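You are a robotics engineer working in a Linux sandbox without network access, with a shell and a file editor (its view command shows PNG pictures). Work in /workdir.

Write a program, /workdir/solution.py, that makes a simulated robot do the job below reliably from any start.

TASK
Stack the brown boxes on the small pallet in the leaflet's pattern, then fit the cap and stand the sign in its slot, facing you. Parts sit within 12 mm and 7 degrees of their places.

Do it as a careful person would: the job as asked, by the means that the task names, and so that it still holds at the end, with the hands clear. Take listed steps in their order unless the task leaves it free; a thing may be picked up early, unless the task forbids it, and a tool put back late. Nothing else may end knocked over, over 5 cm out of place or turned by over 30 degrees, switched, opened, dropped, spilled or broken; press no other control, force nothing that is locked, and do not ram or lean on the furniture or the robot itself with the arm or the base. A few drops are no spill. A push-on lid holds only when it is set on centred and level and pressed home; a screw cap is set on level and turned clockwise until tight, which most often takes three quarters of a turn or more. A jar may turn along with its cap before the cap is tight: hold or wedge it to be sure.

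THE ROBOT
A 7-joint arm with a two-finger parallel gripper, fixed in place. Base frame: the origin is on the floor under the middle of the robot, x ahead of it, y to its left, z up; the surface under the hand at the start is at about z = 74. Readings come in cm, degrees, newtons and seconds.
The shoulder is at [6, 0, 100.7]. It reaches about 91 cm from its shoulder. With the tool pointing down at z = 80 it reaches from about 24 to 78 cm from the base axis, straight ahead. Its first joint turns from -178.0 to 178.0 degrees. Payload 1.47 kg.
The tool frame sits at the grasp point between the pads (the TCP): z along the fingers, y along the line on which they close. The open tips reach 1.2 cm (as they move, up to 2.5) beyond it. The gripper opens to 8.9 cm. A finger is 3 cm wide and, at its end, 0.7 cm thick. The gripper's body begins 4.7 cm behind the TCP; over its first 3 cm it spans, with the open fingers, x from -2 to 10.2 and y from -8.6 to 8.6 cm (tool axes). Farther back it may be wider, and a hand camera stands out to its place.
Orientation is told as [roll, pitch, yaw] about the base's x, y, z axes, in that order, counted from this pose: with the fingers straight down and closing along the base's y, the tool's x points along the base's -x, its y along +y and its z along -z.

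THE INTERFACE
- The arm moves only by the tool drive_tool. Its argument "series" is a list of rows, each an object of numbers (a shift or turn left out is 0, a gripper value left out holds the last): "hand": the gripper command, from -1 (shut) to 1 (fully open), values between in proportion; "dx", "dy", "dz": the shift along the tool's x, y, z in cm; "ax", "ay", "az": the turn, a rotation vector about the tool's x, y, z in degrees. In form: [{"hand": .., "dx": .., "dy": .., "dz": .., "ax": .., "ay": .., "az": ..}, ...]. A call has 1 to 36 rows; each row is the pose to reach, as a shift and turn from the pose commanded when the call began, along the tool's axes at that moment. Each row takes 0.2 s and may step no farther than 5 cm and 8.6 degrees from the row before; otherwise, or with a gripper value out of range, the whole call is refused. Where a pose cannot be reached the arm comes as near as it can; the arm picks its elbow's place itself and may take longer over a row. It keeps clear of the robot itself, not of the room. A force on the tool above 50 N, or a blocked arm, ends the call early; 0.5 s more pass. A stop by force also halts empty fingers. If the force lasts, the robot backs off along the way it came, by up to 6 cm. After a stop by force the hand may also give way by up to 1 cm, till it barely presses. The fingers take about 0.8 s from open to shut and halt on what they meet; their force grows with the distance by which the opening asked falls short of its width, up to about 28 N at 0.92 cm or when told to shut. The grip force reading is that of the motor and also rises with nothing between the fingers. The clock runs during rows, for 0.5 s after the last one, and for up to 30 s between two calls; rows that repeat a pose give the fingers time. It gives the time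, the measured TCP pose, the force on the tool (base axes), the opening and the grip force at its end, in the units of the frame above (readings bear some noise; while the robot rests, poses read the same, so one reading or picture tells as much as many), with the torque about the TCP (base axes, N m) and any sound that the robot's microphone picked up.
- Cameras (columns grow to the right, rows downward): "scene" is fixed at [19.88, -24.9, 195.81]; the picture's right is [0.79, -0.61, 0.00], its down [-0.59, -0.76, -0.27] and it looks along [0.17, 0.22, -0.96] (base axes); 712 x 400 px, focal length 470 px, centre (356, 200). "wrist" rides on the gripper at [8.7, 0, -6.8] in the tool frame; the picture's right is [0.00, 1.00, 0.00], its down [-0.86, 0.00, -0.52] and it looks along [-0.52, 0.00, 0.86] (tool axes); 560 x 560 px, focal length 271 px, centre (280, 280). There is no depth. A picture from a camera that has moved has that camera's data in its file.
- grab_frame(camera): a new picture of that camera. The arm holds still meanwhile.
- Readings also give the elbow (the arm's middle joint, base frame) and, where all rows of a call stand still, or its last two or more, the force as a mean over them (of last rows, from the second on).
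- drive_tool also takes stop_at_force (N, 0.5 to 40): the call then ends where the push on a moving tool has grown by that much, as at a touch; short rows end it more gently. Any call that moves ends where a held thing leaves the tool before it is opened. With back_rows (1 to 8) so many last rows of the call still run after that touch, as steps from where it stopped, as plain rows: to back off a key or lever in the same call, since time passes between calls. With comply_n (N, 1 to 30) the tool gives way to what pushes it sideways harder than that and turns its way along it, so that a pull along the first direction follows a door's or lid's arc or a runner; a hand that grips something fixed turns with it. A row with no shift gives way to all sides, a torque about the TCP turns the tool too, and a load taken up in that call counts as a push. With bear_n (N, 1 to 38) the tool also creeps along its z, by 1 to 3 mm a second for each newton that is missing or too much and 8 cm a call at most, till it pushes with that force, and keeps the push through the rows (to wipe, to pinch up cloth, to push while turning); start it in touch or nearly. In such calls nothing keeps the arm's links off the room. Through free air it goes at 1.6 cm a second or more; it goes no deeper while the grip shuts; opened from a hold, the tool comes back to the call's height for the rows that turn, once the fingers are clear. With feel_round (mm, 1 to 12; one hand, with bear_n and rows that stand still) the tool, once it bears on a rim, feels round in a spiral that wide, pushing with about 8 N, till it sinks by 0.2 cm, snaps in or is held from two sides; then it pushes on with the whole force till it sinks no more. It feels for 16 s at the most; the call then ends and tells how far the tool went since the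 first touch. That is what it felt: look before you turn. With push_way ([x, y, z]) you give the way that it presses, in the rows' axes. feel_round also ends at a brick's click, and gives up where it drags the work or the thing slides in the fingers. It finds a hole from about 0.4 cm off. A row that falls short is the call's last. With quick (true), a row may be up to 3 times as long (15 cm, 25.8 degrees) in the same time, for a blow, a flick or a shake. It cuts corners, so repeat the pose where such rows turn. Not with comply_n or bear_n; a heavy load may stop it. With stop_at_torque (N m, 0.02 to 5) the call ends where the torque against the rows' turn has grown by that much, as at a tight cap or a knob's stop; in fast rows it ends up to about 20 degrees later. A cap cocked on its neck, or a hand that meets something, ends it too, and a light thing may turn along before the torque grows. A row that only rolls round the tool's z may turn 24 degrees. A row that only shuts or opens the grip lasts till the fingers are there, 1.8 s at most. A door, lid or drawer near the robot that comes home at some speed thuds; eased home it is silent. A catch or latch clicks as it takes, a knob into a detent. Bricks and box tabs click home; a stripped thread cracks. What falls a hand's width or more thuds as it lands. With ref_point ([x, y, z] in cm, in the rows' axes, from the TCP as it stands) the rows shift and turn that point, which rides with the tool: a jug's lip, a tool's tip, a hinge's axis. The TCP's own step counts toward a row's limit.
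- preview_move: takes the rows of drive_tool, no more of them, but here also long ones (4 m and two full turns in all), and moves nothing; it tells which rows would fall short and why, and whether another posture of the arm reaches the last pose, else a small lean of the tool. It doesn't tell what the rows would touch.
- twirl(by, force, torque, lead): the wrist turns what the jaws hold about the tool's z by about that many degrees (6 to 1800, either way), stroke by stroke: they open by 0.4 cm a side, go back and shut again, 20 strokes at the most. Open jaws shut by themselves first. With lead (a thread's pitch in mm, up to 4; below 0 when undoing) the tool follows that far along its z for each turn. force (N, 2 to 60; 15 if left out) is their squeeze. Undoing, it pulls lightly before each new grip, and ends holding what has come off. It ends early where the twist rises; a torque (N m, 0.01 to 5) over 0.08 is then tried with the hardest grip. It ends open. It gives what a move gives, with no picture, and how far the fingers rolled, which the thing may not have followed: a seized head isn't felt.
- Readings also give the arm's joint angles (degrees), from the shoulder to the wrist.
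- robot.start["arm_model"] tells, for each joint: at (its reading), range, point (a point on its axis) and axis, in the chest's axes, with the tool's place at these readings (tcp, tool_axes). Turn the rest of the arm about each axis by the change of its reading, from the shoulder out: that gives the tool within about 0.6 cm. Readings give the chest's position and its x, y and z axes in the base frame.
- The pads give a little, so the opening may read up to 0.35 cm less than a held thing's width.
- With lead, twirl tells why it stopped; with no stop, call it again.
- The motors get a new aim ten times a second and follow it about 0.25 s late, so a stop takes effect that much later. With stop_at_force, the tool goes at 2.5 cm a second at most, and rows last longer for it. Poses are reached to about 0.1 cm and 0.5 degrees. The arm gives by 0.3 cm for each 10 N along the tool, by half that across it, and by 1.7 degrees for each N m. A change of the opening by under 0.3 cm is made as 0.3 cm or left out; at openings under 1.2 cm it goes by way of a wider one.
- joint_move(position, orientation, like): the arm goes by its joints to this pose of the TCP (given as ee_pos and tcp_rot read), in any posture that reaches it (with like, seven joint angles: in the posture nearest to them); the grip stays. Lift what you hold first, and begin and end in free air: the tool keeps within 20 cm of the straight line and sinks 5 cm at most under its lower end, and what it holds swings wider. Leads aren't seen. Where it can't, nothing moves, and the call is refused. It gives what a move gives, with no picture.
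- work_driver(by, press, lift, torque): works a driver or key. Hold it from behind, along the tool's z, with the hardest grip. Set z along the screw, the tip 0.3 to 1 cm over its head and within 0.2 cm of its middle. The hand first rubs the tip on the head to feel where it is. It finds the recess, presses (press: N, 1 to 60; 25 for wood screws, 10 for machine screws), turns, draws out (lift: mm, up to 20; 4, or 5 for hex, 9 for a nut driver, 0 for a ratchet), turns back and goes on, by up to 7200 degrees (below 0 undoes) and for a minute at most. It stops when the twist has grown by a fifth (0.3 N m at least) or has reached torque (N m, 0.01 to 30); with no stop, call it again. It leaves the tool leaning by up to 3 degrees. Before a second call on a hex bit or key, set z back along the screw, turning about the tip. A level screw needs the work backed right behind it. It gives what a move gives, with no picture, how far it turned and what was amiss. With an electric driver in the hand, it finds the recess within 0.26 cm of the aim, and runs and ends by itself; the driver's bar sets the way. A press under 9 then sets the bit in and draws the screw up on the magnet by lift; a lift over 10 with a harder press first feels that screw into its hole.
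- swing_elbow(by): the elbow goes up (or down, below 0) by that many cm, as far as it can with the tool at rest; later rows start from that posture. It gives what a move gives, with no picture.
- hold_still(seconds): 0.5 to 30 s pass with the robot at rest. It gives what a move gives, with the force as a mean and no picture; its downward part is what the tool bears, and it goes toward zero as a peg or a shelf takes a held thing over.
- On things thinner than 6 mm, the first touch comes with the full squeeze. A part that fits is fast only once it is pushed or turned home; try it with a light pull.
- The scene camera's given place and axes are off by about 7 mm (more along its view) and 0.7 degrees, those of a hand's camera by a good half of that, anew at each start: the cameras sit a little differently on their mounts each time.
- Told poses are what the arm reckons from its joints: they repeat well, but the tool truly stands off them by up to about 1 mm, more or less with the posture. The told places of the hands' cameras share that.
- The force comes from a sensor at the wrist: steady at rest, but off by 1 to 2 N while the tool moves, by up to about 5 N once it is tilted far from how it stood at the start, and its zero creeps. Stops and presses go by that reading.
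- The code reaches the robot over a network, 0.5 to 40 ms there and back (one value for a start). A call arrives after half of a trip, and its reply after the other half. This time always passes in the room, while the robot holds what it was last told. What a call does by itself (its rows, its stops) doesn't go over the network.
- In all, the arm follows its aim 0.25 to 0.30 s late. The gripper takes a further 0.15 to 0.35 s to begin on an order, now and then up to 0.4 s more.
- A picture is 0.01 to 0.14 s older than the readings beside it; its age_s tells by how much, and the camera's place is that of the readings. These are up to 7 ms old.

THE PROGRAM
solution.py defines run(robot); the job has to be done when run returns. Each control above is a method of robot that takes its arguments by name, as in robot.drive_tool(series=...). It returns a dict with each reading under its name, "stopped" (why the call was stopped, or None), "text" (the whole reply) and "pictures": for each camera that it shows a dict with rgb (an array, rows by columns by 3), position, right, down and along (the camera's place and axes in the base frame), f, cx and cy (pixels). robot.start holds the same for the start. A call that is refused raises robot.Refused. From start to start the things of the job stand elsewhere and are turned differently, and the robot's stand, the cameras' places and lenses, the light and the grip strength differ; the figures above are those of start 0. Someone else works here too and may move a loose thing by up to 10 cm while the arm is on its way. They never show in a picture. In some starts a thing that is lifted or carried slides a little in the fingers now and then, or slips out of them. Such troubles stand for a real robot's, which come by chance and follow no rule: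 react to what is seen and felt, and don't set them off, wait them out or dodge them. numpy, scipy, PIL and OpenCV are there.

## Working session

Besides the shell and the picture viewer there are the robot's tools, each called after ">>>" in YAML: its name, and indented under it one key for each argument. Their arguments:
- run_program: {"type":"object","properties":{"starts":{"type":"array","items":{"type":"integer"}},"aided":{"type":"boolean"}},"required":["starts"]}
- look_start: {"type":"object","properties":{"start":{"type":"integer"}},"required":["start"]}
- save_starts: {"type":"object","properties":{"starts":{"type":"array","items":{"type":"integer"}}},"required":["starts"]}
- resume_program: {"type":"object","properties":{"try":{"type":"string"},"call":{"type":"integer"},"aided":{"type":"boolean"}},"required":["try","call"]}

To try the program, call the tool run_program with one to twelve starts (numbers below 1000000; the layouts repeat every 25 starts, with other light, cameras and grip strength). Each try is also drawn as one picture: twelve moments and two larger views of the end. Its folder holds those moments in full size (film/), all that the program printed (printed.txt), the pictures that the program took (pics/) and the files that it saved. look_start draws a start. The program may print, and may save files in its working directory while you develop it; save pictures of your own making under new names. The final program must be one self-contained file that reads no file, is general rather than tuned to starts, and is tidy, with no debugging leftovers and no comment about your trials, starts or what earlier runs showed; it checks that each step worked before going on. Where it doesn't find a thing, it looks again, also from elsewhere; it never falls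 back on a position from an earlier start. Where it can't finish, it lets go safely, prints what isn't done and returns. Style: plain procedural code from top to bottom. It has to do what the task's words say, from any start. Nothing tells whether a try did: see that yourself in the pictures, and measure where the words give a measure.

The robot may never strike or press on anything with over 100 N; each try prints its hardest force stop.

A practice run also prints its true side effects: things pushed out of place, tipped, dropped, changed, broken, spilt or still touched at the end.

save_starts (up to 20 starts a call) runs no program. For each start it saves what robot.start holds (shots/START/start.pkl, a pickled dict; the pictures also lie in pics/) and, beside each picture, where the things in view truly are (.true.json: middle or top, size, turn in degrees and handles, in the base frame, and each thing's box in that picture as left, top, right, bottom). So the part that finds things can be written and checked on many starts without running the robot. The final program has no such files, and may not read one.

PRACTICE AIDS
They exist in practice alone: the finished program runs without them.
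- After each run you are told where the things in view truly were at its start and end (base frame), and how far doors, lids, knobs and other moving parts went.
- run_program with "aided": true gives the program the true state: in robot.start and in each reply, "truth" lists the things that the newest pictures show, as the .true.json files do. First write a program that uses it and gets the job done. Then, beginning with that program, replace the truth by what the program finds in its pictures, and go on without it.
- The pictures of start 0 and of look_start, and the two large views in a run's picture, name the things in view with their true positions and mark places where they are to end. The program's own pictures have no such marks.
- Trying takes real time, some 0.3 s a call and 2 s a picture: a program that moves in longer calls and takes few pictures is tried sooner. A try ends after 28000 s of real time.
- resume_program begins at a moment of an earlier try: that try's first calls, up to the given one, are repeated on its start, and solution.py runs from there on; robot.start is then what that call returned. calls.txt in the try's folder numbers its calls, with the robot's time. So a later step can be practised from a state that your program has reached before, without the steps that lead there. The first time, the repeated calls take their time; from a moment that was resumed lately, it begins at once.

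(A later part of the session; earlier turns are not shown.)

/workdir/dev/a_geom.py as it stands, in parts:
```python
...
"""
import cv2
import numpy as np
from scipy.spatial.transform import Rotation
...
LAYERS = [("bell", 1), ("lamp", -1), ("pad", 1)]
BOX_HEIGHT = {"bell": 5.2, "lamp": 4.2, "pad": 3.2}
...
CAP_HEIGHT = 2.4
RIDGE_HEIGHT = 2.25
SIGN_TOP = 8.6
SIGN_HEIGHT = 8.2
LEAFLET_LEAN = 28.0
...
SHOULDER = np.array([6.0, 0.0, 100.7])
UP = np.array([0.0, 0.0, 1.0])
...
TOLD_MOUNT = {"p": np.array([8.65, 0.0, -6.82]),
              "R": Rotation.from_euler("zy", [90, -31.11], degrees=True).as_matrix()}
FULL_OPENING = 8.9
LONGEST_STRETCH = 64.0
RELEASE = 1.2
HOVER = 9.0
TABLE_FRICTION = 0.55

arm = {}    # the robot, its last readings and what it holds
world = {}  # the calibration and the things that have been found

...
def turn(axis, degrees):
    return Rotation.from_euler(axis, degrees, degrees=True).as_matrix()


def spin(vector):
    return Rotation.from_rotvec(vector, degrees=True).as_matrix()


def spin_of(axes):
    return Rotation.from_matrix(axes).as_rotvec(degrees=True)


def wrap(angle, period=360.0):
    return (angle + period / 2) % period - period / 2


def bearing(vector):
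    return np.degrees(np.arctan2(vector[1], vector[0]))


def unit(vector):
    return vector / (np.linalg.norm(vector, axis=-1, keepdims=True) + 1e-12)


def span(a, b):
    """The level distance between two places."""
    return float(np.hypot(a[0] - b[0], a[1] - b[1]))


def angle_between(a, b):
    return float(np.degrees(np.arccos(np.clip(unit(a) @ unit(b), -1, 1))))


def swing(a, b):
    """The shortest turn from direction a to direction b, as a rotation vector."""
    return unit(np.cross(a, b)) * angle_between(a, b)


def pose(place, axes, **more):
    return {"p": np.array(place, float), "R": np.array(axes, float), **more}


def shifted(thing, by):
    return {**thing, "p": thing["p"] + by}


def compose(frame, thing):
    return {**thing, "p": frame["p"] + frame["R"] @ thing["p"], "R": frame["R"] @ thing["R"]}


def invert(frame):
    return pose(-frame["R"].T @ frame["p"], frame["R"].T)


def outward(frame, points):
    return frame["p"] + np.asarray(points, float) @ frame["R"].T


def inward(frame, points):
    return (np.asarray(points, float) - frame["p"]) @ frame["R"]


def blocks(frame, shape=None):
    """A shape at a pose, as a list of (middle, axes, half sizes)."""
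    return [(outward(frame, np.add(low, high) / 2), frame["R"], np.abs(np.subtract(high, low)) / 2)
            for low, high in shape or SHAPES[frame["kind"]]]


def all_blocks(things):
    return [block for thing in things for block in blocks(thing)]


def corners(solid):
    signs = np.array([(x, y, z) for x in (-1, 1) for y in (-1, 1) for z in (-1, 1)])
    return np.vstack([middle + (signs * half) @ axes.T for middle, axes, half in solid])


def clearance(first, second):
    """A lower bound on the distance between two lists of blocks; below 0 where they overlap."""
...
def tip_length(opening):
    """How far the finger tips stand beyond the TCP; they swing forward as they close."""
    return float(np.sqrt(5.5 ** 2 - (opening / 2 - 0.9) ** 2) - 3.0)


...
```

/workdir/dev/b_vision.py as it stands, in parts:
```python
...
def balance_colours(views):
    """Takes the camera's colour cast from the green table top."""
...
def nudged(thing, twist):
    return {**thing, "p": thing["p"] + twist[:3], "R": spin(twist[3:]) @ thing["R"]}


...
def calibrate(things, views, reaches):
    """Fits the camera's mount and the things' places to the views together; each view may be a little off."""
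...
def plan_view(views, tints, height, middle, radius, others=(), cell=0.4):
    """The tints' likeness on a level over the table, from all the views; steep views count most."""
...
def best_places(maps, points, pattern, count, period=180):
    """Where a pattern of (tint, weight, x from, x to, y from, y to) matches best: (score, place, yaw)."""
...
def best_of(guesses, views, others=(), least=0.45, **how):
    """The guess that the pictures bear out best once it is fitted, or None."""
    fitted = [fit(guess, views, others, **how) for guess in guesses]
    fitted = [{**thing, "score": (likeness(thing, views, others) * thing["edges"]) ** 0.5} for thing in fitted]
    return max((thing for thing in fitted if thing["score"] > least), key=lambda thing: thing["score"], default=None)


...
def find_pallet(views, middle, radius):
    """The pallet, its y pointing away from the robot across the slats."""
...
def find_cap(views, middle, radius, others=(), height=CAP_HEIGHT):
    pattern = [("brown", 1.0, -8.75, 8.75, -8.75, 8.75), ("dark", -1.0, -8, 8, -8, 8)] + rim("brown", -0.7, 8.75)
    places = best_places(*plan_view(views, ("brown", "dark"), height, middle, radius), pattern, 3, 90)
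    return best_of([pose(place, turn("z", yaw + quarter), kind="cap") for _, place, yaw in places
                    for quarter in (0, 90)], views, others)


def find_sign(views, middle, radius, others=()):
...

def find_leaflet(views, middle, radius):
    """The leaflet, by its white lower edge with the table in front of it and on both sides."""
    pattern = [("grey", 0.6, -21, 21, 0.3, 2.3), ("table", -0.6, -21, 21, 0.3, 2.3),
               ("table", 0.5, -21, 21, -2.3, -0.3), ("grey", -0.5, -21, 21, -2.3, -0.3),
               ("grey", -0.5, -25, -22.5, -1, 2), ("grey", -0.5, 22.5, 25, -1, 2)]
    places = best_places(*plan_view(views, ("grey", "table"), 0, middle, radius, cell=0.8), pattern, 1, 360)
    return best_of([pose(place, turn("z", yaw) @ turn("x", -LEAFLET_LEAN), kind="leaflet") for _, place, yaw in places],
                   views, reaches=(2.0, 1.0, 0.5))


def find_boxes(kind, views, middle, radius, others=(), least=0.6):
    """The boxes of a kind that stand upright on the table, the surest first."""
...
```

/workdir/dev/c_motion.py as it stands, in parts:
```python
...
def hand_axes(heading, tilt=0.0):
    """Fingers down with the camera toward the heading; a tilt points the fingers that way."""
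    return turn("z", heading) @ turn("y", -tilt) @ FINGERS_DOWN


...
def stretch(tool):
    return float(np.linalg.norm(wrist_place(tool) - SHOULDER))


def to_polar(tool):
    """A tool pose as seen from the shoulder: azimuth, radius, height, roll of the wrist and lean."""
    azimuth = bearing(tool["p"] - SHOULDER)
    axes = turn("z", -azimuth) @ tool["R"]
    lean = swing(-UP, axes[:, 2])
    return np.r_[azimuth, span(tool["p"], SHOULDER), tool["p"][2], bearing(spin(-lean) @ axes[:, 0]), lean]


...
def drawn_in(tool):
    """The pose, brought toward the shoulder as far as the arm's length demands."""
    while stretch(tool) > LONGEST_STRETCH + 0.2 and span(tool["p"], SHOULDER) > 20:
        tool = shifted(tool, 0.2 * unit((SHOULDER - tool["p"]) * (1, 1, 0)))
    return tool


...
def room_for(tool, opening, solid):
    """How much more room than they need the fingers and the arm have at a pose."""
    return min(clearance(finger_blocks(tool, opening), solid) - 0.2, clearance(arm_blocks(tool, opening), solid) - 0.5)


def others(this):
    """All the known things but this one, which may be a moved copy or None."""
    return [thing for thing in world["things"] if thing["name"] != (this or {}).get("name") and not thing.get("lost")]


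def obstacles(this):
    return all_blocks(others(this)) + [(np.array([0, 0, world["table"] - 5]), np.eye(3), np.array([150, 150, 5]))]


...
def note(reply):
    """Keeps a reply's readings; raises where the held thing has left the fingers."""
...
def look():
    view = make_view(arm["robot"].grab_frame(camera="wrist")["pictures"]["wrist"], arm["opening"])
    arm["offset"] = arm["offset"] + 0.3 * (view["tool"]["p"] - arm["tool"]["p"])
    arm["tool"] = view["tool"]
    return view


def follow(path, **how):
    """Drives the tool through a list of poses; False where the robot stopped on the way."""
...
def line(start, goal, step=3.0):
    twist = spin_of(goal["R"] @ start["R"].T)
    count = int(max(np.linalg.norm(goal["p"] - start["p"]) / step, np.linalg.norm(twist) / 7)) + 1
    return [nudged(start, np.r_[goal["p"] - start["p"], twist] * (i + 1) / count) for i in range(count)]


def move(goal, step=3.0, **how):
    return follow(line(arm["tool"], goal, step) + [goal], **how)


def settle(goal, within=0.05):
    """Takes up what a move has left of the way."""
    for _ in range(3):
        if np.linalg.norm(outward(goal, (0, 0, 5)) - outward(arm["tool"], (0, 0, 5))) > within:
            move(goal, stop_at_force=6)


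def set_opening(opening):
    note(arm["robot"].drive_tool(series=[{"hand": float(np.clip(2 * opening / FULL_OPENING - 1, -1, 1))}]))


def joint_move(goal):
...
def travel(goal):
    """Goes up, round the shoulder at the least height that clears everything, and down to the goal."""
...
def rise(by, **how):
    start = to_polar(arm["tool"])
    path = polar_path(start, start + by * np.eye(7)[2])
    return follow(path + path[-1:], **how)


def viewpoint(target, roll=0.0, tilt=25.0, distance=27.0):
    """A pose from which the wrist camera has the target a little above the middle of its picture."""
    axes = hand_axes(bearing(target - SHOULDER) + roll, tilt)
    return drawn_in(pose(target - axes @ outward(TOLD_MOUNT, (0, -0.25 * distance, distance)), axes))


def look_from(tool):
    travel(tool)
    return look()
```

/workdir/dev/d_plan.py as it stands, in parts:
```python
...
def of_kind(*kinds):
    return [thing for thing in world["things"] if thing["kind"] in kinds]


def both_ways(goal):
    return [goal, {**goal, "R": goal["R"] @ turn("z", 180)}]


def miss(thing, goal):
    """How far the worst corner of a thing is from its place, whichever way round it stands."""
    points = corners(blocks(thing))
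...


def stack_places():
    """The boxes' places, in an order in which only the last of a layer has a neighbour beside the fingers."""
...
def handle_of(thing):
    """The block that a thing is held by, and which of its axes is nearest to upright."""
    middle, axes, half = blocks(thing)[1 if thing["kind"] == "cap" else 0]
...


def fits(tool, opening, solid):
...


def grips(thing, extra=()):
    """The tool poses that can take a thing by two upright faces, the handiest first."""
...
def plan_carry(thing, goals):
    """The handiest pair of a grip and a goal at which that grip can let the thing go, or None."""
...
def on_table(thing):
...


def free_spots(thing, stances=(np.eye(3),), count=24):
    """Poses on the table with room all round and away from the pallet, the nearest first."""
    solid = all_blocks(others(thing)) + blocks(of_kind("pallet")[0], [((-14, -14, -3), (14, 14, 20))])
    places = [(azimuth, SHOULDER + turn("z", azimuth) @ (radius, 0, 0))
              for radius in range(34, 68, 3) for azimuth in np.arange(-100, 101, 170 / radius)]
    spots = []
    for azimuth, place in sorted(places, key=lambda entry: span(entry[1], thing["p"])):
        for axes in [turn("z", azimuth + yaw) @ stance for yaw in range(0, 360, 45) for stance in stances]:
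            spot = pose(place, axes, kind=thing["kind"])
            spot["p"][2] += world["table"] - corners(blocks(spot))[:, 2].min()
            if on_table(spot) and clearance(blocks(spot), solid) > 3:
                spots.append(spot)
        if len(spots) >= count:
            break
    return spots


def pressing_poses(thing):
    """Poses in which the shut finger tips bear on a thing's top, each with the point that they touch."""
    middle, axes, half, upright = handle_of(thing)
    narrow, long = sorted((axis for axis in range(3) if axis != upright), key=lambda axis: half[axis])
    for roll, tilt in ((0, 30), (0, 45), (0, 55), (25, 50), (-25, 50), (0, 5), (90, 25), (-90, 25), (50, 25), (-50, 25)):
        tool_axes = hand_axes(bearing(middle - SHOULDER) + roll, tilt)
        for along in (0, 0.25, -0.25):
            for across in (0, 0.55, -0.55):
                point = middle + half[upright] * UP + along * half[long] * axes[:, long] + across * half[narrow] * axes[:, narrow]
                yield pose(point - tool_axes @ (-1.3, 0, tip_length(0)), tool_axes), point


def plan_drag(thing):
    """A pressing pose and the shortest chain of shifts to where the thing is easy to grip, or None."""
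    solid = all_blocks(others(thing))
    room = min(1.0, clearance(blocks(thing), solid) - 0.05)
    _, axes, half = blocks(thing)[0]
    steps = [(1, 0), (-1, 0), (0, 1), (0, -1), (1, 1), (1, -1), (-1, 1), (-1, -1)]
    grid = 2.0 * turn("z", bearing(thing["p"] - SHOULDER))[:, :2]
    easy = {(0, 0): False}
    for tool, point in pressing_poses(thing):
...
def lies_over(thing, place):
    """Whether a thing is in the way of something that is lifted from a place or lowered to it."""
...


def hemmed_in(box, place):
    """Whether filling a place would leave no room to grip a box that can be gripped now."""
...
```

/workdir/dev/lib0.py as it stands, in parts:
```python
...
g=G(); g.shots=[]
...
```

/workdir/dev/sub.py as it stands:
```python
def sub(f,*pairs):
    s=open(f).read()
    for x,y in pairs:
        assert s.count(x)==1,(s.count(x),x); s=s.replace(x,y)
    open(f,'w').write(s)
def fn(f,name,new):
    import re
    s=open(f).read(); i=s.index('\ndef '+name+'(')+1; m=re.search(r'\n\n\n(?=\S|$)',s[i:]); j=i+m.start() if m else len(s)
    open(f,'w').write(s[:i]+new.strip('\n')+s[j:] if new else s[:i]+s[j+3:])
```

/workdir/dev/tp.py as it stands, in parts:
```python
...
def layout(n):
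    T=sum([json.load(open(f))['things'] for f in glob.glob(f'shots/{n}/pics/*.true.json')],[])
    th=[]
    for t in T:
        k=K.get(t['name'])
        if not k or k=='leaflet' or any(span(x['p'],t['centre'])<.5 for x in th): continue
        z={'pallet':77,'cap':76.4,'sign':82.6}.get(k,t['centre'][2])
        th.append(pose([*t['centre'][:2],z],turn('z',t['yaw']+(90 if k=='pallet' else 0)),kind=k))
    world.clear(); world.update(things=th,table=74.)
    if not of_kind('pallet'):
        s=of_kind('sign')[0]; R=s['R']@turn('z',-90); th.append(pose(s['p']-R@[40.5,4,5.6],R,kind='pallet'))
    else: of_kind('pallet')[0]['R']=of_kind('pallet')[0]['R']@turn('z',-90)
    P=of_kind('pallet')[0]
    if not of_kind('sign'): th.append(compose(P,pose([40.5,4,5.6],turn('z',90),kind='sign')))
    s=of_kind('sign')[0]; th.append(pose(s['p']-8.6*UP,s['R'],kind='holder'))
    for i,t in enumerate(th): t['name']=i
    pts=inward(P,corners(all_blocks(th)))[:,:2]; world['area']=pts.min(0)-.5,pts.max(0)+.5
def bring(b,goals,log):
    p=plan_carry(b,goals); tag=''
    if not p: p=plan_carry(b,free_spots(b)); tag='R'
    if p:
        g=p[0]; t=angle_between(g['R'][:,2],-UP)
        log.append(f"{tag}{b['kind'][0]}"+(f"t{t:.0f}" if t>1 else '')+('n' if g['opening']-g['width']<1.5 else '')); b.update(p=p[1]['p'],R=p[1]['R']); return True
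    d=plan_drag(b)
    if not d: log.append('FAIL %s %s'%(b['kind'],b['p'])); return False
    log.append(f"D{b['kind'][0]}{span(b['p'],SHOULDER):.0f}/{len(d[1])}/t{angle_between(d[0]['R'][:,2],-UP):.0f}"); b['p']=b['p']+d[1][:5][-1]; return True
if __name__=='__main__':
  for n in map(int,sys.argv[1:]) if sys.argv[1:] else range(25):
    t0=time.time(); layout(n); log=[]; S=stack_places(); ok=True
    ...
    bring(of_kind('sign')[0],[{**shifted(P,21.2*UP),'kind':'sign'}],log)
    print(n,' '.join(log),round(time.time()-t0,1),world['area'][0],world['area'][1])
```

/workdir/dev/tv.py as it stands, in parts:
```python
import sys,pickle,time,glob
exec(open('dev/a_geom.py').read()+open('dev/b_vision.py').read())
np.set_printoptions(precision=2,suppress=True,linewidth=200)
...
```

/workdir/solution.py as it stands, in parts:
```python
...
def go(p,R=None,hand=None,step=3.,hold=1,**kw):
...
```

```bash
cd /workdir && cat > dev/drawl.py <<'EOF'
import sys; a=sys.argv[1:]; __name__='x'; exec(open('dev/tp.py').read())
ims=[]
for n in map(int,a):
    layout(n); im=np.full((420,640,3),255,np.uint8); P=of_kind('pallet')[0]
    px=lambda q:(inward(P,q)[...,:2]*(4.6,-4.6)+(320,185)).astype(np.int32)
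    for t in world['things']:
        for b in blocks(t): cv2.polylines(im,[cv2.convexHull(px(corners([b])))],True,{'bell':(160,0,160),'lamp':(0,140,0),'pad':(0,120,255)}.get(t['kind'],(0,0,0)))
    cv2.circle(im,tuple(px(SHOULDER).tolist()),int(72*4.6),(200,200,200)); cv2.putText(im,str(n),(5,20),0,.7,(0,0,0)); ims.append(im)
cv2.imwrite('pics/m.png',np.vstack([np.hstack(ims[i:i+2]) for i in range(0,len(ims),2)]))
EOF
python3 dev/drawl.py 1 9 4 7
```

```text
(no output)
```

View /workdir/pics/m.png

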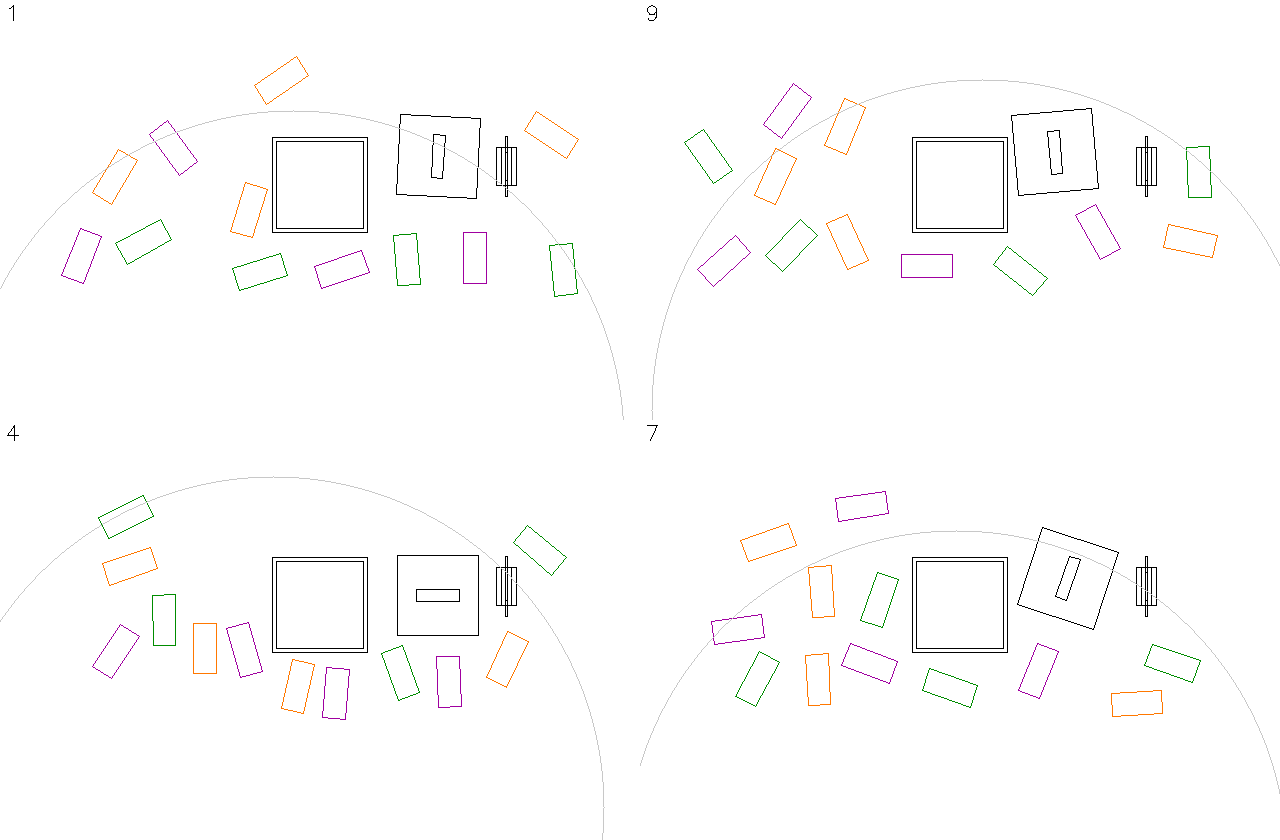

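```bash
cd /workdir && cat > t.py <<'EOF'
__name__='x'; exec(open('dev/tp.py').read())
layout(1); b=max(of_kind('pad'),key=lambda b:span(b['p'],SHOULDER)); solid=all_blocks(others(b))
for tool,pt in list(pressing_poses(b))[9:45]:
    print(to_polar(tool)[:4], round(angle_between(tool['R'][:,2],-UP)), inward(b,pt), round(stretch(tool),1), round(room_for(tool,0,solid),1))
EOF
python3 t.py
```

```text
[ 4.9 86.3 79.8  0. ] 45 [0.  0.  1.6] 64.1 -0.8
[ 4.8 85.  79.8  0.1] 45 [0.  1.4 1.6] 62.7 -0.8
[ 5.  87.7 79.8 -0.1] 45 [-0.  -1.4  1.6] 65.4 -0.5
[ 5.8 86.2 79.8 -0.9] 45 [1.4 0.  1.6] 64.0 -0.8
[ 5.8 84.8 79.8 -0.8] 45 [1.4 1.4 1.6] 62.6 -1.5
[ 5.9 87.6 79.8 -1. ] 45 [ 1.4 -1.4  1.6] 65.3 -0.8
[ 4.  86.5 79.8  0.9] 45 [-1.4 -0.   1.6] 64.2 -0.1
[ 3.9 85.1 79.8  1. ] 45 [-1.4  1.4  1.6] 62.9 -0.8
[ 4.1 87.8 79.8  0.8] 45 [-1.4 -1.4  1.6] 65.6 0.5
[ 4.9 85.9 79.7  0. ] 55 [0.  0.  1.6] 62.7 -2.4
[ 4.8 84.5 79.7  0.1] 55 [0.  1.4 1.6] 61.3 -2.4
[ 5.  87.2 79.7 -0.1] 55 [-0.  -1.4  1.6] 64.0 -1.9
[ 5.9 85.7 79.7 -0.9] 55 [1.4 0.  1.6] 62.5 -2.4
[ 5.8 84.4 79.7 -0.8] 55 [1.4 1.4 1.6] 61.2 -2.8
[ 5.9 87.1 79.7 -1. ] 55 [ 1.4 -1.4  1.6] 63.9 -2.4
[ 4.  86.  79.7  0.9] 55 [-1.4 -0.   1.6] 62.8 -1.7
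[ 3.9 84.7 79.7  1. ] 55 [-1.4  1.4  1.6] 61.5 -2.2
[ 4.1 87.4 79.7  0.8] 55 [-1.4 -1.4  1.6] 64.2 -1.1
[ 4.7 86.2 79.8 25.3] 50 [0.  0.  1.6] 64.5 0.6
[ 4.5 84.8 79.8 25.4] 50 [0.  1.4 1.6] 63.2 -0.1
[ 4.8 87.6 79.8 25.2] 50 [-0.  -1.4  1.6] 65.8 1.3
[ 5.6 86.1 79.8 24.4] 50 [1.4 0.  1.6] 64.3 -0.5
[ 5.5 84.7 79.8 24.5] 50 [1.4 1.4 1.6] 62.9 -1.2
[ 5.6 87.4 79.8 24.3] 50 [ 1.4 -1.4  1.6] 65.6 0.2
[ 3.7 86.4 79.8 26.2] 50 [-1.4 -0.   1.6] 64.8 1.7
[ 3.6 85.  79.8 26.3] 50 [-1.4  1.4  1.6] 63.4 1.0
[ 3.9 87.7 79.8 26.1] 50 [-1.4 -1.4  1.6] 66.1 2.4
[  5.2  86.2  79.8 -25.3] 50 [0.  0.  1.6] 64.5 -1.4
[  5.1  84.8  79.8 -25.2] 50 [0.  1.4 1.6] 63.1 -1.6
[  5.3  87.6  79.8 -25.4] 50 [-0.  -1.4  1.6] 65.9 -0.7
[  6.1  86.1  79.8 -26.2] 50 [1.4 0.  1.6] 64.5 -1.6
[  6.1  84.7  79.8 -26.1] 50 [1.4 1.4 1.6] 63.1 -1.6
[  6.2  87.4  79.8 -26.3] 50 [ 1.4 -1.4  1.6] 65.8 -1.1
[  4.3  86.3  79.8 -24.4] 50 [-1.4 -0.   1.6] 64.6 -1.0
[  4.2  85.   79.8 -24.3] 50 [-1.4  1.4  1.6] 63.2 -1.6
[  4.4  87.7  79.8 -24.5] 50 [-1.4 -1.4  1.6] 65.9 -0.2
```

```bash
cd /workdir && python3 - <<'EOF'
import sys; sys.path.insert(0,'dev')
from sub import *
sub('dev/a_geom.py',("LONGEST_STRETCH = 64.0\n","LONGEST_STRETCH = 64.2\n"))
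fn('dev/d_plan.py','pressing_poses','''
def pressing_poses(thing):
    """Poses in which the shut finger tips bear on a thing's top, each with the point that they touch."""
    middle, axes, half, upright = handle_of(thing)
    narrow, long = sorted((half[axis] * axes[:, axis] for axis in range(3) if axis != upright), key=np.linalg.norm)
    for roll, tilt in ((0, 30), (0, 45), (20, 45), (20, 52), (35, 52), (35, 58), (0, 5), (90, 25), (50, 25)):
        for side in {roll, -roll}:
            tool_axes = hand_axes(bearing(middle - SHOULDER) + side, tilt)
            for along, across in product((0, 0.25, -0.25), (0, 0.55, -0.55)):
                point = middle + half[upright] * UP + along * long + across * narrow
                yield pose(point - tool_axes @ (-1.3, 0, tip_length(0)), tool_axes), point
''')
sub('dev/a_geom.py',("import cv2\n","from itertools import product\n\nimport cv2\n"))
sub('dev/tp.py',("    if not d: log","""    if not d:
        S=stack_places(); c=sorted([x for x in of_kind(*BOX_HEIGHT) if x is not b and not any(miss(x,s)<.1 for s in S) and any(grips(x))],key=lambda x:span(x['p'],b['p'])+.5*span(x['p'],SHOULDER))
        if c: return bring(c[0],[],log)
    if not d: log"""))
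EOF
python3 dev/tp.py 1 9 4 7
```

```text
1 b b b b l l l l pt45 p p FAIL pad [92.8  7.5 75.6] c st12 0.5 [-56.7 -24.6] [56.8 28.4]
9 b b b Rp Rp Rp Rp Rp Rp Rp Rp lt24 l l l p p p p c s 11.2 [-60.3 -24.6] [56.5 22.5]
4 b b Rpn b b l l l Dl80/10/t30 Dl79/6/t30 l p p p p c s 1.4 [-49.9 -25.5] [54.1 24.3]
7 b b b Db80/10/t30 Db78/5/t30 b l l l l p p p Dp80/5/t30 p c st12 2.4 [-54.6 -24.6] [52.7 25.2]
```

```bash
cd /workdir && cat > t.py <<'EOF'
__name__='x'; exec(open('dev/tp.py').read())
layout(1); b=max(of_kind('pad'),key=lambda b:span(b['p'],SHOULDER)); world['things']=[t for t in world['things'] if t['kind'] not in('bell','lamp')]; solid=all_blocks(others(b))
P=of_kind('pallet')[0]
print(inward(P,corners(blocks(b)))[::2], clearance(blocks(b),solid))
for tool,pt in list(pressing_poses(b)):
  if fits(tool,0,solid):
    print(to_polar(tool)[:4], round(angle_between(tool['R'][:,2],-UP)), inward(b,pt), round(stretch(tool),1), [round(room_for(shifted(tool,-d*P['R'][:,1]),0,solid),1) for d in range(0,20,2)])
for d in range(0,30,2):
    x=shifted(b,-d*P['R'][:,1]); g=next(grips(x),None); print(d,round(span(x['p'],SHOULDER),1),g and g['cost'],on_table(x),round(clearance(blocks(x),solid),1))
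EOF
python3 t.py
```

```text
[[56.3  9.9 -3. ]
 [53.5  5.7 -3. ]
 [47.2 16.  -3. ]
 [44.4 11.9 -3. ]] 3.6710953507634123
[ 3.7 85.2 79.8 21.2] 45 [-1.4  1.4  1.6] 63.8 [0.7, 0.7, 0.7, 1.0, 1.1, 1.8, 2.5, 3.2, 3.9, 4.5]
[ 3.8 86.2 79.7 21.2] 52 [-1.4 -0.   1.6] 63.9 [0.8, 0.8, 0.8, 1.2, 1.4, 2.1, 2.8, 3.5, 4.2, 4.5]
[ 3.7 84.9 79.7 21.3] 52 [-1.4  1.4  1.6] 62.6 [0.0, 0.0, 0.3, 0.5, 1.1, 1.8, 2.5, 3.2, 3.9, 4.5]
[ 4.3 84.6 79.6 35.6] 58 [0.  1.4 1.6] 63.6 [0.9, 0.9, 1.0, 1.2, 1.4, 1.5, 1.7, 3.2, 4.5, 4.5]
[ 3.4 84.8 79.6 36.6] 58 [-1.4  1.4  1.6] 63.9 [2.0, 2.0, 2.2, 2.4, 2.6, 2.7, 2.9, 3.9, 4.5, 4.5]
0 87.1 None True 3.7
2 85.6 None True 2.4
4 84.1 None True 1.7
6 82.6 None True 1.7
8 81.2 None True 1.7
10 79.7 None True 1.7
12 78.3 None True 1.7
14 76.9 None True 2.5
16 75.6 None True 3.6
18 74.3 None True 4.8
20 73.0 -0.8999999999999999 True 5.0
22 71.7 -1.9 True 5.0
24 70.5 -1.9 True 5.0
26 69.3 -1.9 True 5.0
28 68.1 -1.9 True 5.0
```

```bash
cd /workdir && python3 - <<'EOF'
import sys; sys.path.insert(0,'dev')
from sub import *
fn('dev/d_plan.py','plan_drag','''
def easy_to_grip(thing):
    farther = shifted(thing, 1.5 * unit((thing["p"] - SHOULDER) * (1, 1, 0)))
    return all(next(grips(there), {"cost": np.inf})["cost"] < 1.5 for there in (farther, thing))


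def plan_drag(thing):
    """A pressing pose and the shortest chain of shifts to where the thing is easy to grip, or None."""
    solid = all_blocks(others(thing))
    room = min(1.2, clearance(blocks(thing), solid) - 0.05)
    _, axes, half = blocks(thing)[0]
    steps = [(1, 0), (-1, 0), (0, 1), (0, -1), (1, 1), (1, -1), (-1, 1), (-1, -1)]
    grid = 1.5 * of_kind("pallet")[0]["R"][:, :2]
    easy = {(0, 0): False}
    for tool, point in pressing_poses(thing):
        # A step must leave the line of the load inside the thing's foot, or it would tip.
        lever = TABLE_FRICTION * (point[2] - world["table"])
        loads = [0.8 * (point - thing["p"]) * (1, 1, 0) + lever * unit(grid @ step) for step in steps]
        safe = [step for step, load in zip(steps, loads) if (np.abs(load @ axes) < half - 0.4).all()]
        ways = {(0, 0): []}
        queue = [(0, 0)] if fits(tool, 0, solid) else []
        for cell in queue:
            if cell not in easy:
                easy[cell] = easy_to_grip(shifted(thing, grid @ cell))
            if easy[cell]:
                return tool, ways[cell]
            for new in [(cell[0] + x, cell[1] + y) for x, y in safe]:
                if new not in ways and len(ways[cell]) < 20:
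                    ways[new] = ways[cell] + [grid @ new]
                    moved, hand = shifted(thing, grid @ new), shifted(tool, grid @ new)
                    if on_table(moved, 2.0) and clearance(blocks(moved), solid) > room and fits(hand, 0, solid):
                        queue.append(new)
    return None
''')
fn('dev/d_plan.py','on_table','''
def on_table(thing, overhang=0.0):
    """Whether a thing is within the part of the table that the job's things were found on."""
    points = inward(of_kind("pallet")[0], corners(blocks(thing)))[:, :2]
    return bool((points > world["area"][0] - overhang).all() and (points < world["area"][1] + overhang).all())


def way_in(thing):
    """The room that a far thing needs to be drawn straight into reach."""
    back = (SHOULDER - thing["p"]) * (1, 1, 0)
    return all_blocks(shifted(thing, by * unit(back)) for by in np.arange(3, np.linalg.norm(back) - 67, 3))
''')
sub('dev/d_plan.py',("    places = [(azimuth, SH","    solid += [block for other in others(thing) if other[\"kind\"] in BOX_HEIGHT for block in way_in(other)]\n    places = [(azimuth, SH"))
s=open('dev/tp.py').read()
i=s.index("    d=plan_drag(b)"); j=s.index("    if not d: log")
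s=s[:i]+"""    S=stack_places(); c=[x for x in of_kind(*BOX_HEIGHT) if x is not b and not any(miss(x,s)<.1 for s in S) and clearance(blocks(x),blocks(b)+way_in(b))<1.5 and any(grips(x))]
    if c: return bring(c[0],[],log)
    d=plan_drag(b)
"""+s[j:]
s=s.replace("pts.min(0)-.5,pts.max(0)+.5","pts.min(0),pts.max(0)").replace("d[1][:5]","d[1][:6]").replace(",world['area'][0],world['area'][1]","")
open('dev/tp.py','w').write(s)
EOF
python3 dev/tp.py | grep -E 'D|R|F'
```

```text
1 b b b b l l l l pt45 p p Dp87/12/t52 Dp80/7/t30 Dp74/1/t30 p c st12 1.1
3 b b b b l l l l p p p Dp81/9/t30 Dp75/3/t30 p c s 1.1
4 b b Rpn b b l l l Dl80/16/t30 Dl80/10/t30 Dl75/4/t30 l p p p p c s 2.4
7 b b b Rl Db80/13/t30 Db78/7/t30 bt12 l l l l p p p Dp80/5/t30 p c st12 4.4
8 b b b b lt45 l l Rp Dl78/4/t30 l p p pn p c st12 0.9
9 b b b Rp Rp Db78/4/t30 bt12 lt24 l l l p p p p c s 2.6
14 b b b b l l l Dl74/9/t30 Rlt55 l pt12n p p pt12 c st12 2.4
15 b b b b l l l Dl77/7/t30 lt12 pt35 p p p c s 1.0
17 bt24 b b b l l l l p p p Dp82/3/t30 pt12 c st12 0.5
18 b b b Rlt12 Db73/4/t30 b lt24n l l l p p p p c st12 1.8
22 b b Rl b b l l l l p p p p c s 0.6
```

```bash
cd /workdir && cat > dev/e_look.py <<'EOF'
# ---------------------------------------------------------------- looking round

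def lookout(azimuth, radius=48.0, tilt=30.0):
    return pose(SHOULDER + turn("z", azimuth) @ (radius, 0, 11), hand_axes(azimuth, tilt))


def look_round(azimuths, radius=48.0, tilt=30.0):
    side = 1 if to_polar(arm["tool"])[0] > 0 else -1
    return [look_from(lookout(side * azimuth, radius, tilt)) for azimuth in azimuths]


def find_all(views, least):
    """The pallet, the cap and the boxes, as far as the views show them."""
    things = [thing for thing in (find_pallet(views, *ALL_OVER), find_cap(views, *ALL_OVER)) if thing]
    return things + [box for kind in BOX_HEIGHT for box in find_boxes(kind, views, *ALL_OVER, things, least)[:4]]


def survey():
    """Calibrates the wrist camera and finds everything on the table."""
    set_opening(FULL_OPENING)
    azimuth = to_polar(arm["tool"])[0]
    if not any(joint_move(lookout(azimuth + aside, radius)) for radius in (48, 38, 58) for aside in (0, 25, -25, 50, -50)):
        travel(lookout(azimuth))
    views = look_round((70, 35, 0, -35, -70))
    balance_colours(views)
    for radius, tilt in ((58, 30), (36, 25), (None, None)):
        world["things"] = [{**thing, "name": i} for i, thing in enumerate(find_all(views, 0.4))]
        for pallet in of_kind("pallet"):
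            close = [look_from(viewpoint(pallet["p"], *how)) for how in ((-120, 0), (0, 25), (120, 10))]
            calibrate(world["things"], views + close, (0.8, 0.4, 0.2, 0.2))
            things = [pallet] + [thing for thing in find_all(views, 0.55) if thing["kind"] != "pallet"]
            sign = find_sign(views, *ALL_OVER, things)
            if sign and len(things) == 14:
                things += [sign, pose(sign["p"] - SIGN_TOP * UP, sign["R"], kind="holder")]
                points = inward(pallet, corners(all_blocks(things)))[:, :2]
                world["area"] = points.min(axis=0), points.max(axis=0)
                things.append(find_leaflet(views, pallet))
                world["things"] = [{**thing, "name": i} for i, thing in enumerate(things) if thing]
                return
        if radius:
            views += look_round((88, 52, 18, -18, -52, -88), radius, tilt)
    raise RuntimeError("not all of the things were found")


def refind(thing, views):
    """Brings a thing's pose up to date; False, and the thing is lost, where it is not about where it was."""
    seen = best_of([thing], views, others(thing), 0.62)
    thing.update(seen or {"lost": True})
    return seen is not None


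def search(thing):
    """Looks for a lost thing, first about where it was, then all over the table."""
    set_opening(FULL_OPENING)
    middle = np.r_[thing["p"][:2], world["table"]]
    views = [look_from(viewpoint(middle, roll, 25, 36)) for roll in (-35, 35)]
    for wide in (False, True):
        if wide:
            views = look_round((80, 48, 16, -16, -48, -80), 52)
        where = ALL_OVER if wide else (middle, 30)
        if thing["kind"] == "cap":
            found = find_cap(views, *where, others(thing))
        elif thing["kind"] == "sign":
            found = find_sign(views, *where, others(thing))
        else:
            found = next(iter(find_boxes(thing["kind"], views, *where, others(thing))), None)
        if found:
            thing.update(found, lost=False)
            return
    raise RuntimeError(f"the {thing['kind']} was not found")


EOF
cat > dev/f_job.py <<'EOF'
# ---------------------------------------------------------------- handling

def approach(thing, tool, sides=(0,)):
    """Looks at a thing from over a pose planned for it; gives that pose as it now should be."""
    relative = compose(invert(thing), tool)
    views = [look_from(shifted(tool, HOVER * UP + side * tool["R"][:, 1])) for side in sides]
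    before = dict(thing)
    if not refind(thing, views) or miss(thing, before) > 0.7:
        raise RuntimeError(f"the {thing['kind']} is not where it was")
    tool = drawn_in(compose(thing, relative))
    travel(shifted(tool, 4.5 * UP))
    return tool


def pick_up(thing, grip):
    set_opening(grip["opening"])
    tool = approach(thing, grip, (-9, 9) if thing["kind"] == "sign" else (0,))
    if not move(tool, 0.5, stop_at_force=TOUCH) and arm["tool"]["p"][2] > tool["p"][2] + 0.4:
        thing["lost"] = True
        raise RuntimeError(f"the fingers met something beside the {thing['kind']}")
    set_opening(0)
    if abs(arm["opening"] + 0.1 - grip["width"]) > min(0.45, 0.55 * grip["width"]):
        set_opening(grip["opening"])
        thing["lost"] = True
        raise RuntimeError(f"the fingers did not get hold of the {thing['kind']}")
    arm.update(held=thing, grip=centred(compose(invert(arm["tool"]), thing)), held_opening=arm["opening"])
    thing["carried"] = thing.get("carried", 0) + 1
    move(drawn_in(shifted(arm["tool"], 3 * UP)), 0.8)


def centred(grip):
    """A thing's pose in the tool's axes, squared and centred as the shut fingers leave it."""
    across = grip["R"][:, np.abs(grip["R"][1]).argmax()]
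    squaring = spin(swing(across * np.sign(across[1]), np.array([0, 1.0, 0])))
    return pose(squaring @ grip["p"] * (1, 0, 1), squaring @ grip["R"])


def tool_for(goal):
    return compose(goal, invert(arm["grip"]))


def check_grip():
    """Measures how the held thing sits in the fingers, since it may have slid."""
    view, held = look(), arm["held"]
    x, y, z = view["tool"]["R"].T
    freedom = [np.r_[x, 0, 0, 0], np.r_[0.1 * y, 0, 0, 0], np.r_[z, 0, 0, 0], np.r_[0, 0, 0, 10 * y], np.r_[0, 0, 0, z]]
    slides = [np.r_[along * x - down * UP, pitch * y] for along, down, pitch in product((0, 1.5, -1.5), (0, 1), (0, 15, -15))]
    seen = (best_of([held], [view], (), 0.75, freedom=freedom, reaches=(0.5, 0.25, 0.12))
            or best_of([nudged(held, slide) for slide in slides], [view], (), 0.55, freedom=freedom,
                       reaches=(1.0, 0.6, 0.3, 0.12)))
    if seen:
        arm["grip"] = centred(compose(invert(view["tool"]), seen))


def set_down(goal):
    """Lowers the held thing to its goal till it bears, and lets it go."""
    thing = arm["held"]
    aside = goal.get("aside", np.zeros(3))
    lift = BOX_HEIGHT.get(thing["kind"], CAP_HEIGHT) + 2.5
    travel(tool_for(shifted(goal, aside + lift * UP)))
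    check_grip()
    tool = tool_for(goal)
    if room_for(tool, arm["opening"] + RELEASE, obstacles(thing)) < -0.1:
        raise RuntimeError(f"the {thing['kind']} has slid too far in the fingers")
    move(shifted(tool, aside + (lift - 1.2) * UP))
    if move(shifted(tool, aside + 0.5 * UP), 0.5, stop_at_force=TOUCH):
        settle(shifted(tool, 0.4 * UP), 0.1)
        move(shifted(tool, -1.5 * UP), 0.15, stop_at_force=TOUCH)
    if thing["p"][2] > goal["p"][2] + 0.4:
        check_grip()
    if compose(arm["tool"], arm["grip"])["p"][2] > goal["p"][2] + 0.4:
        raise RuntimeError(f"the {thing['kind']} met something on its way down")
    let_go()
    rise(HOVER)
    refind(thing, [look()])


def let_go():
    """Opens the fingers on a thing that bears on something level."""
    thing, arm["held"] = arm["held"], None
    set_opening(arm["opening"] + RELEASE)


def drag(thing):
    """Draws a thing over the table with the shut finger tips, toward where it can be gripped."""
    plan = plan_drag(thing)
    if not plan:
        raise RuntimeError(f"there is no way to get at the {thing['kind']}")
    set_opening(3)
    tool, shifts = approach(thing, plan[0]), plan[1][:6]
    set_opening(0)
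    move(shifted(tool, 1.2 * UP))
    if move(shifted(tool, -0.8 * UP), 0.15, stop_at_force=3):
        thing["lost"] = True
        raise RuntimeError(f"the finger tips did not meet the {thing['kind']}")
    start = arm["tool"]
    stations = [start] + [shifted(start, shift) for shift in shifts]
    path = [row for a, b in zip(stations, stations[1:]) for row in line(a, b, 0.45)]
    follow(path + path[-1:], bear_n=4, push_way=(start["R"].T @ -UP).tolist())
    thing["p"] = thing["p"] + (arm["tool"]["p"] - start["p"]) * (1, 1, 0)
    rise(HOVER)
    set_opening(FULL_OPENING)
    refind(thing, [look()])


def bring(thing, goals):
    """Takes a thing to one of its goals or, where no grip does that, a step nearer to being able to."""
    plan = plan_carry(thing, goals) or (any(grips(thing)) and plan_carry(thing, free_spots(thing)))
    if plan:
        pick_up(thing, plan[0])
        set_down(plan[1])
        return
    for box in loose_boxes():
        if box is not thing and clearance(blocks(box), blocks(thing) + way_in(thing)) < 1.5 and any(grips(box)):
            bring(box, [])
            return
    drag(thing)


# ---------------------------------------------------------------- the job

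def sits(thing, place):
    """Whether a thing is at a place; what has been set right before is let off more lightly."""
    allowed = min(0.2 + 0.2 * thing.get("carried", 0), 0.9)
    return thing["kind"] == place["kind"] and miss(thing, place) < allowed


def loose_boxes():
    places = stack_places()
    return [box for box in of_kind(*BOX_HEIGHT) if not any(sits(box, place) for place in places)]


def fill(place):
    """One step toward a box at its place in the stack."""
    loose = loose_boxes()
    urgent = [box for box in loose if lies_over(box, place) or hemmed_in(box, place)]
    choice = [box for box in urgent + sorted(loose, key=lambda box: -span(box["p"], SHOULDER)) if box["kind"] == place["kind"]]
    chosen = next((box for box in choice if plan_carry(box, both_ways(place))), choice[0])
    in_the_way = [box for box in urgent if box is not chosen]
    if in_the_way:
        bring(in_the_way[0], [])
    else:
        bring(chosen, both_ways(place))


def cap_place():
    """The cap's place, centred on the top layer as it stands."""
    pallet = of_kind("pallet")[0]
    points = inward(pallet, corners(all_blocks(of_kind(LAYERS[-1][0]))))
    middle = (points.min(axis=0) + points.max(axis=0))[:2] / 2
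    return compose(pallet, pose(np.r_[middle, sum(BOX_HEIGHT.values()) + CAP_PLATE], np.eye(3), kind="cap"))


def sign_place():
    return compose(of_kind("cap")[0], pose((0, 0, SIGN_HEIGHT + 0.05), np.eye(3), kind="sign"))


def stand_sign():
    sign, cap = of_kind("sign")[0], of_kind("cap")[0]
    goal = min(both_ways(sign_place()), key=lambda way: abs(wrap(bearing(way["R"][:, 0]) - bearing(sign["R"][:, 0]) + 45)))
    plan = plan_carry(sign, [goal])
    if not plan:
        raise RuntimeError("there is no way to grip the sign")
    pick_up(sign, plan[0])
    in_cap = compose(invert(cap), goal)
    above = shifted(tool_for(goal), (RIDGE_HEIGHT + 2.5) * UP)
    if not refind(cap, [look_from(shifted(above, side * above["R"][:, 1])) for side in (-2.5, 2.5)]):
        raise RuntimeError("the cap is not where it was")
    tool = tool_for(compose(cap, in_cap))
    move(shifted(tool, (RIDGE_HEIGHT + 2.0) * UP))
    for along, across in [(0, 0), (0, 0.09), (0, -0.09), (0.2, 0), (-0.2, 0), (0, 0.18), (0, -0.18)]:
        aim = shifted(tool, cap["R"] @ (along, across, 0))
        settle(shifted(aim, (RIDGE_HEIGHT + 0.4) * UP), 0.03)
        move(shifted(aim, -0.5 * UP), 0.12, stop_at_force=3)
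        if arm["tool"]["p"][2] < tool["p"][2] + 0.5:
            break
    else:
        raise RuntimeError("the sign did not go into its slot")
    let_go()
    rise(HOVER)
    refind(sign, [look_from(shifted(tool, HOVER * UP + side * tool["R"][:, 1])) for side in (-9, 9)])


def do_next():
    """Does a step of the first thing that is still to be done; False where nothing is."""
    for thing in world["things"]:
        if thing.get("lost"):
            search(thing)
            return True
    for place in stack_places():
        if not any(sits(box, place) for box in world["things"]):
            fill(place)
            return True
    if not sits(of_kind("cap")[0], cap_place()):
        bring(of_kind("cap")[0], both_ways(cap_place()))
    elif not sits(of_kind("sign")[0], sign_place()):
        stand_sign()
    else:
        return False
    return True


def recover():
    rise(5)
    if arm["held"]:
        raise RuntimeError("still holding")


def run(robot):
    arm.update(robot=robot, offset=np.zeros(3), held=None)
    world.update(mount=dict(TOLD_MOUNT), table=TABLE, things=[])
    note(robot.start)
    survey()
    troubles = 0
    for _ in range(40):
        try:
            if not do_next():
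                print("done")
                break
        except RuntimeError as trouble:
            print(trouble)
            troubles += 1
            if troubles > 6:
                break
            recover()
EOF
python3 - <<'EOF'
import sys; sys.path.insert(0,'dev')
from sub import *
sub('dev/a_geom.py',("RELEASE = 1.2\n","RELEASE = 1.2\nTOUCH = 4.0\nTABLE = 74.0\nCAP_PLATE = 0.3\nALL_OVER = ((40.0, 0.0), 95.0)\n"))
sub('dev/f_job.py',("    let_go()\n    rise(HOVER)\n    refind(thing, [look()])","    let_go(goal)\n    rise(HOVER)\n    refind(thing, [look()])"),("    let_go()\n","    let_go(compose(cap, in_cap))\n"))
fn('dev/f_job.py','let_go','''
def let_go(goal):
    arm["held"].update(p=goal["p"], R=goal["R"])
    arm["held"] = None
    set_opening(arm["opening"] + RELEASE)
''')
fn('dev/b_vision.py','find_leaflet','''
def find_leaflet(views, pallet):
    """The leaflet behind the pallet, by its white lower edge with the table in front of it and on both sides."""
    pattern = [("grey", 0.6, -21, 21, 0.3, 2.3), ("table", -0.6, -21, 21, 0.3, 2.3),
               ("table", 0.5, -21, 21, -2.3, -0.3), ("grey", -0.5, -21, 21, -2.3, -0.3),
               ("grey", -0.5, -25, -22.5, -1, 2), ("grey", -0.5, 22.5, 25, -1, 2)]
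    maps, points = plan_view(views, ("grey", "table"), 0, outward(pallet, (0, 30, 0)), 65, cell=0.8)
    guesses = [pose(place, turn("z", yaw) @ turn("x", -LEAFLET_LEAN), kind="leaflet")
               for _, place, yaw in best_places(maps, points, pattern, 30, 360)
               if abs(wrap(yaw - bearing(pallet["R"][:, 0]))) < 50 and inward(pallet, place)[1] > 12]
    return best_of(guesses[:1], views, reaches=(2.0, 1.0, 0.5))
''')
EOF
cat > dev/z_log.py <<'EOF'


# ==== development logging
import pickle as _pk, time as _tm, traceback as _tb
np.set_printoptions(precision=2,suppress=True,linewidth=220)
_NM={'bell':'bell box','lamp':'lamp box','pad':'pad box','pallet':'small pallet','cap':'pallet cap','sign':'header sign','leaflet':'leaflet'}
_D={'n':0,'pic':0,'truth':None,'f':None}
def _log(*a):
    print(*a,file=_D['f'],flush=True) if _D['f'] else None
def _err(t):
    c=[x for x in _D['truth'] or [] if x['name']==_NM.get(t['kind'])]
    if not c: return ''
    pts=inward(t,corners(blocks(t))); m=outward(t,(pts.min(0)+pts.max(0))/2)
    x=min(c,key=lambda x:np.linalg.norm(x['centre']-m))
    return f"ERR {m-x['centre']} {wrap(bearing(t['R'][:,0])-x['yaw'],180):.0f} tilt {x['tilt']}"
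class _Rob:
    def __init__(s,r): s.r=r; s.start=r.start; s.Refused=r.Refused
    def __getattr__(s,name):
        def call(**kw):
            _D['n']+=1
            try: o=getattr(s.r,name)(**kw)
            except s.r.Refused as e:
                _log('   #',_D['n'],name,'REFUSED',e); raise
            if name=='grab_frame':
                _D['pic']+=1; _D['truth']=o.get('truth')
                _pk.dump(dict(pic=o['pictures'][kw['camera']],truth=o.get('truth'),w=arm['opening'],world=world,arm={k:v for k,v in arm.items() if k!='robot'}),open('v%03d.pkl'%_D['pic'],'wb'))
                _log('   #',_D['n'],'pic',_D['pic'])
            else:
                _log('   #',_D['n'],name[:5],len(kw.get('series',[])),{k:v for k,v in kw.items() if k in('stop_at_force','bear_n')} or '','t',o['time'],o['ee_pos'],o['tcp_rot'],'F',o['wrist_force'],'w',o['grip_width'],np.round(o['joint angles']).astype(int),(o['stopped'] or '')[:70],o.get('sound') or '')
            return o
        return call
def _wrap(name,before=None,after=None):
    f=globals()[name]
    def g(*a,**k):
        if before: _log(name,before(*a,**k))
        try: r=f(*a,**k)
        except RuntimeError as e:
            if name=='do_next': _log('TROUBLE',e)
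            raise
        if after: _log(name,'->',after(r,*a,**k))
        return r
    globals()[name]=g
def _th(t): return f"{t['kind']}{t.get('name','')} {t['p']} {bearing(t['R'][:,0]):.1f} up {t['R'][2]} s {t.get('score',0):.2f} e {t.get('edges',0):.2f}"
_wrap('survey',None,lambda r:f"mount {world['mount']['p']-TOLD_MOUNT['p']} "+''.join('\n     '+_th(t) for t in world['things']))
_wrap('pick_up',lambda t,g:_th(t)+f" grip {inward(t,g['p'])} {to_polar(g)[3:]} open {g['opening']:.1f}")
_wrap('set_down',lambda g:_th(g))
_wrap('drag',_th)
_wrap('search',_th,lambda r,t:_th(t)+' '+_err(t))
def _rf(t,v,*a,**k): _D['b']=dict(t); return ''
_wrap('refind',_rf,lambda r,t,v,*a,**k:f"{r} {_th(t)} moved {t['p']-_D['b']['p']} miss {miss(t,_D['b']):.2f} {_err(t)}")
def _cg(): _D['g']=arm['grip']; return ''
_wrap('check_grip',_cg,lambda r:f"{arm['grip']['p']-_D['g']['p']} {spin_of(arm['grip']['R']@_D['g']['R'].T)} {_err({**arm['held'],**compose(arm['tool'],arm['grip'])})}")
_wrap('do_next')
_run=run
def run(robot):
    _D['f']=open('log.txt','w'); t0=_tm.process_time()
    try: _run(_Rob(robot))
    except Exception: _log(_tb.format_exc()); print(_tb.format_exc()[-400:])
    print('calls',_D['n'],'pics',_D['pic'],'cpu',round(_tm.process_time()-t0))
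EOF
cat > build.sh <<'EOF'
cd /workdir; cat dev/a_geom.py dev/b_vision.py dev/c_motion.py dev/d_plan.py dev/e_look.py dev/f_job.py > solution.py
[ "$1" = final ] || cat dev/z_log.py >> solution.py
python3 -c "import solution" && wc -l solution.py
EOF
sh build.sh
```

```text
1269 solution.py
```

>>> run_program:
  starts: [0]
  aided: true

```text
start 0: the program ran to its end; ended at 70 s after 25 calls; force stops 0; side effects: bell box is still touched; picture: runs/008_start0/film.png
truly, at the start (base frame, cm): bell box middle [73.0, 3.3, 76.6], turned -149.0 degrees; bell box middle [53.4, 46.3, 76.6], turned -176.0 degrees; bell box middle [35.2, -33.1, 76.6], turned 7.0 degrees; bell box middle [34.6, 41.4, 76.6], turned -104.0 degrees; lamp box middle [32.0, 6.0, 76.1], turned -112.0 degrees; lamp box middle [37.1, 30.6, 76.1], turned -3.0 degrees; lamp box middle [32.8, -18.9, 76.1], turned 145.0 degrees; lamp box middle [55.9, -55.4, 76.1], turned -28.0 degrees; pad box middle [38.9, 18.5, 75.6], turned -23.0 degrees; pad box middle [66.7, 18.2, 75.6], turned -16.0 degrees; pad box middle [57.0, 33.7, 75.6], turned 141.0 degrees; pad box middle [40.6, -45.8, 75.6], turned 100.0 degrees; pallet cap middle [54.7, -26.1, 76.3], turned -89.0 degrees; header sign middle [54.0, -45.5, 78.5], turned 0.0 degrees; small pallet middle [50.0, -5.0, 75.5], turned -90.0 degrees
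truly, at the end (base frame, cm): bell box middle [73.0, 3.2, 79.6], turned -149.0 degrees; bell box middle [53.4, 46.3, 76.6], turned -176.0 degrees; bell box middle [35.2, -33.1, 76.6], turned 7.0 degrees; bell box middle [34.6, 41.4, 76.6], turned -104.0 degrees; lamp box middle [32.0, 6.0, 76.1], turned -112.0 degrees; lamp box middle [37.1, 30.6, 76.1], turned -3.0 degrees; lamp box middle [32.8, -18.9, 76.1], turned 145.0 degrees; lamp box middle [55.9, -55.4, 76.1], turned -28.0 degrees; pad box middle [38.9, 18.5, 75.6], turned -23.0 degrees; pad box middle [66.7, 18.2, 75.6], turned -16.0 degrees; pad box middle [57.0, 33.7, 75.6], turned 141.0 degrees; pad box middle [40.6, -45.8, 75.6], turned 100.0 degrees; pallet cap middle [54.7, -26.1, 76.3], turned -89.0 degrees; header sign middle [54.0, -45.5, 78.5], turned 0.0 degrees; small pallet middle [50.0, -5.0, 75.5], turned -90.0 degrees; leaflet middle [80.3, -30.1, 87.3], turned -104.0 degrees
ss):
           ~~~~^^^^^^
  File "solution.py", line 717, in free
    return clearance(moving + (blocks(compose(tool, arm["grip"])) if arm["held"] else []), solid) > 1.8
                               ~~~~~~^^^^^^^^^^^^^^^^^^^^^^^^^^^^
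  File "solution.py", line 125, in blocks
    for low, high in shape or SHAPES[frame["kind"]]]
                                     ~~~~~^^^^^^^^
KeyError: 'kind'

calls 25 pics 9 cpu 19
```

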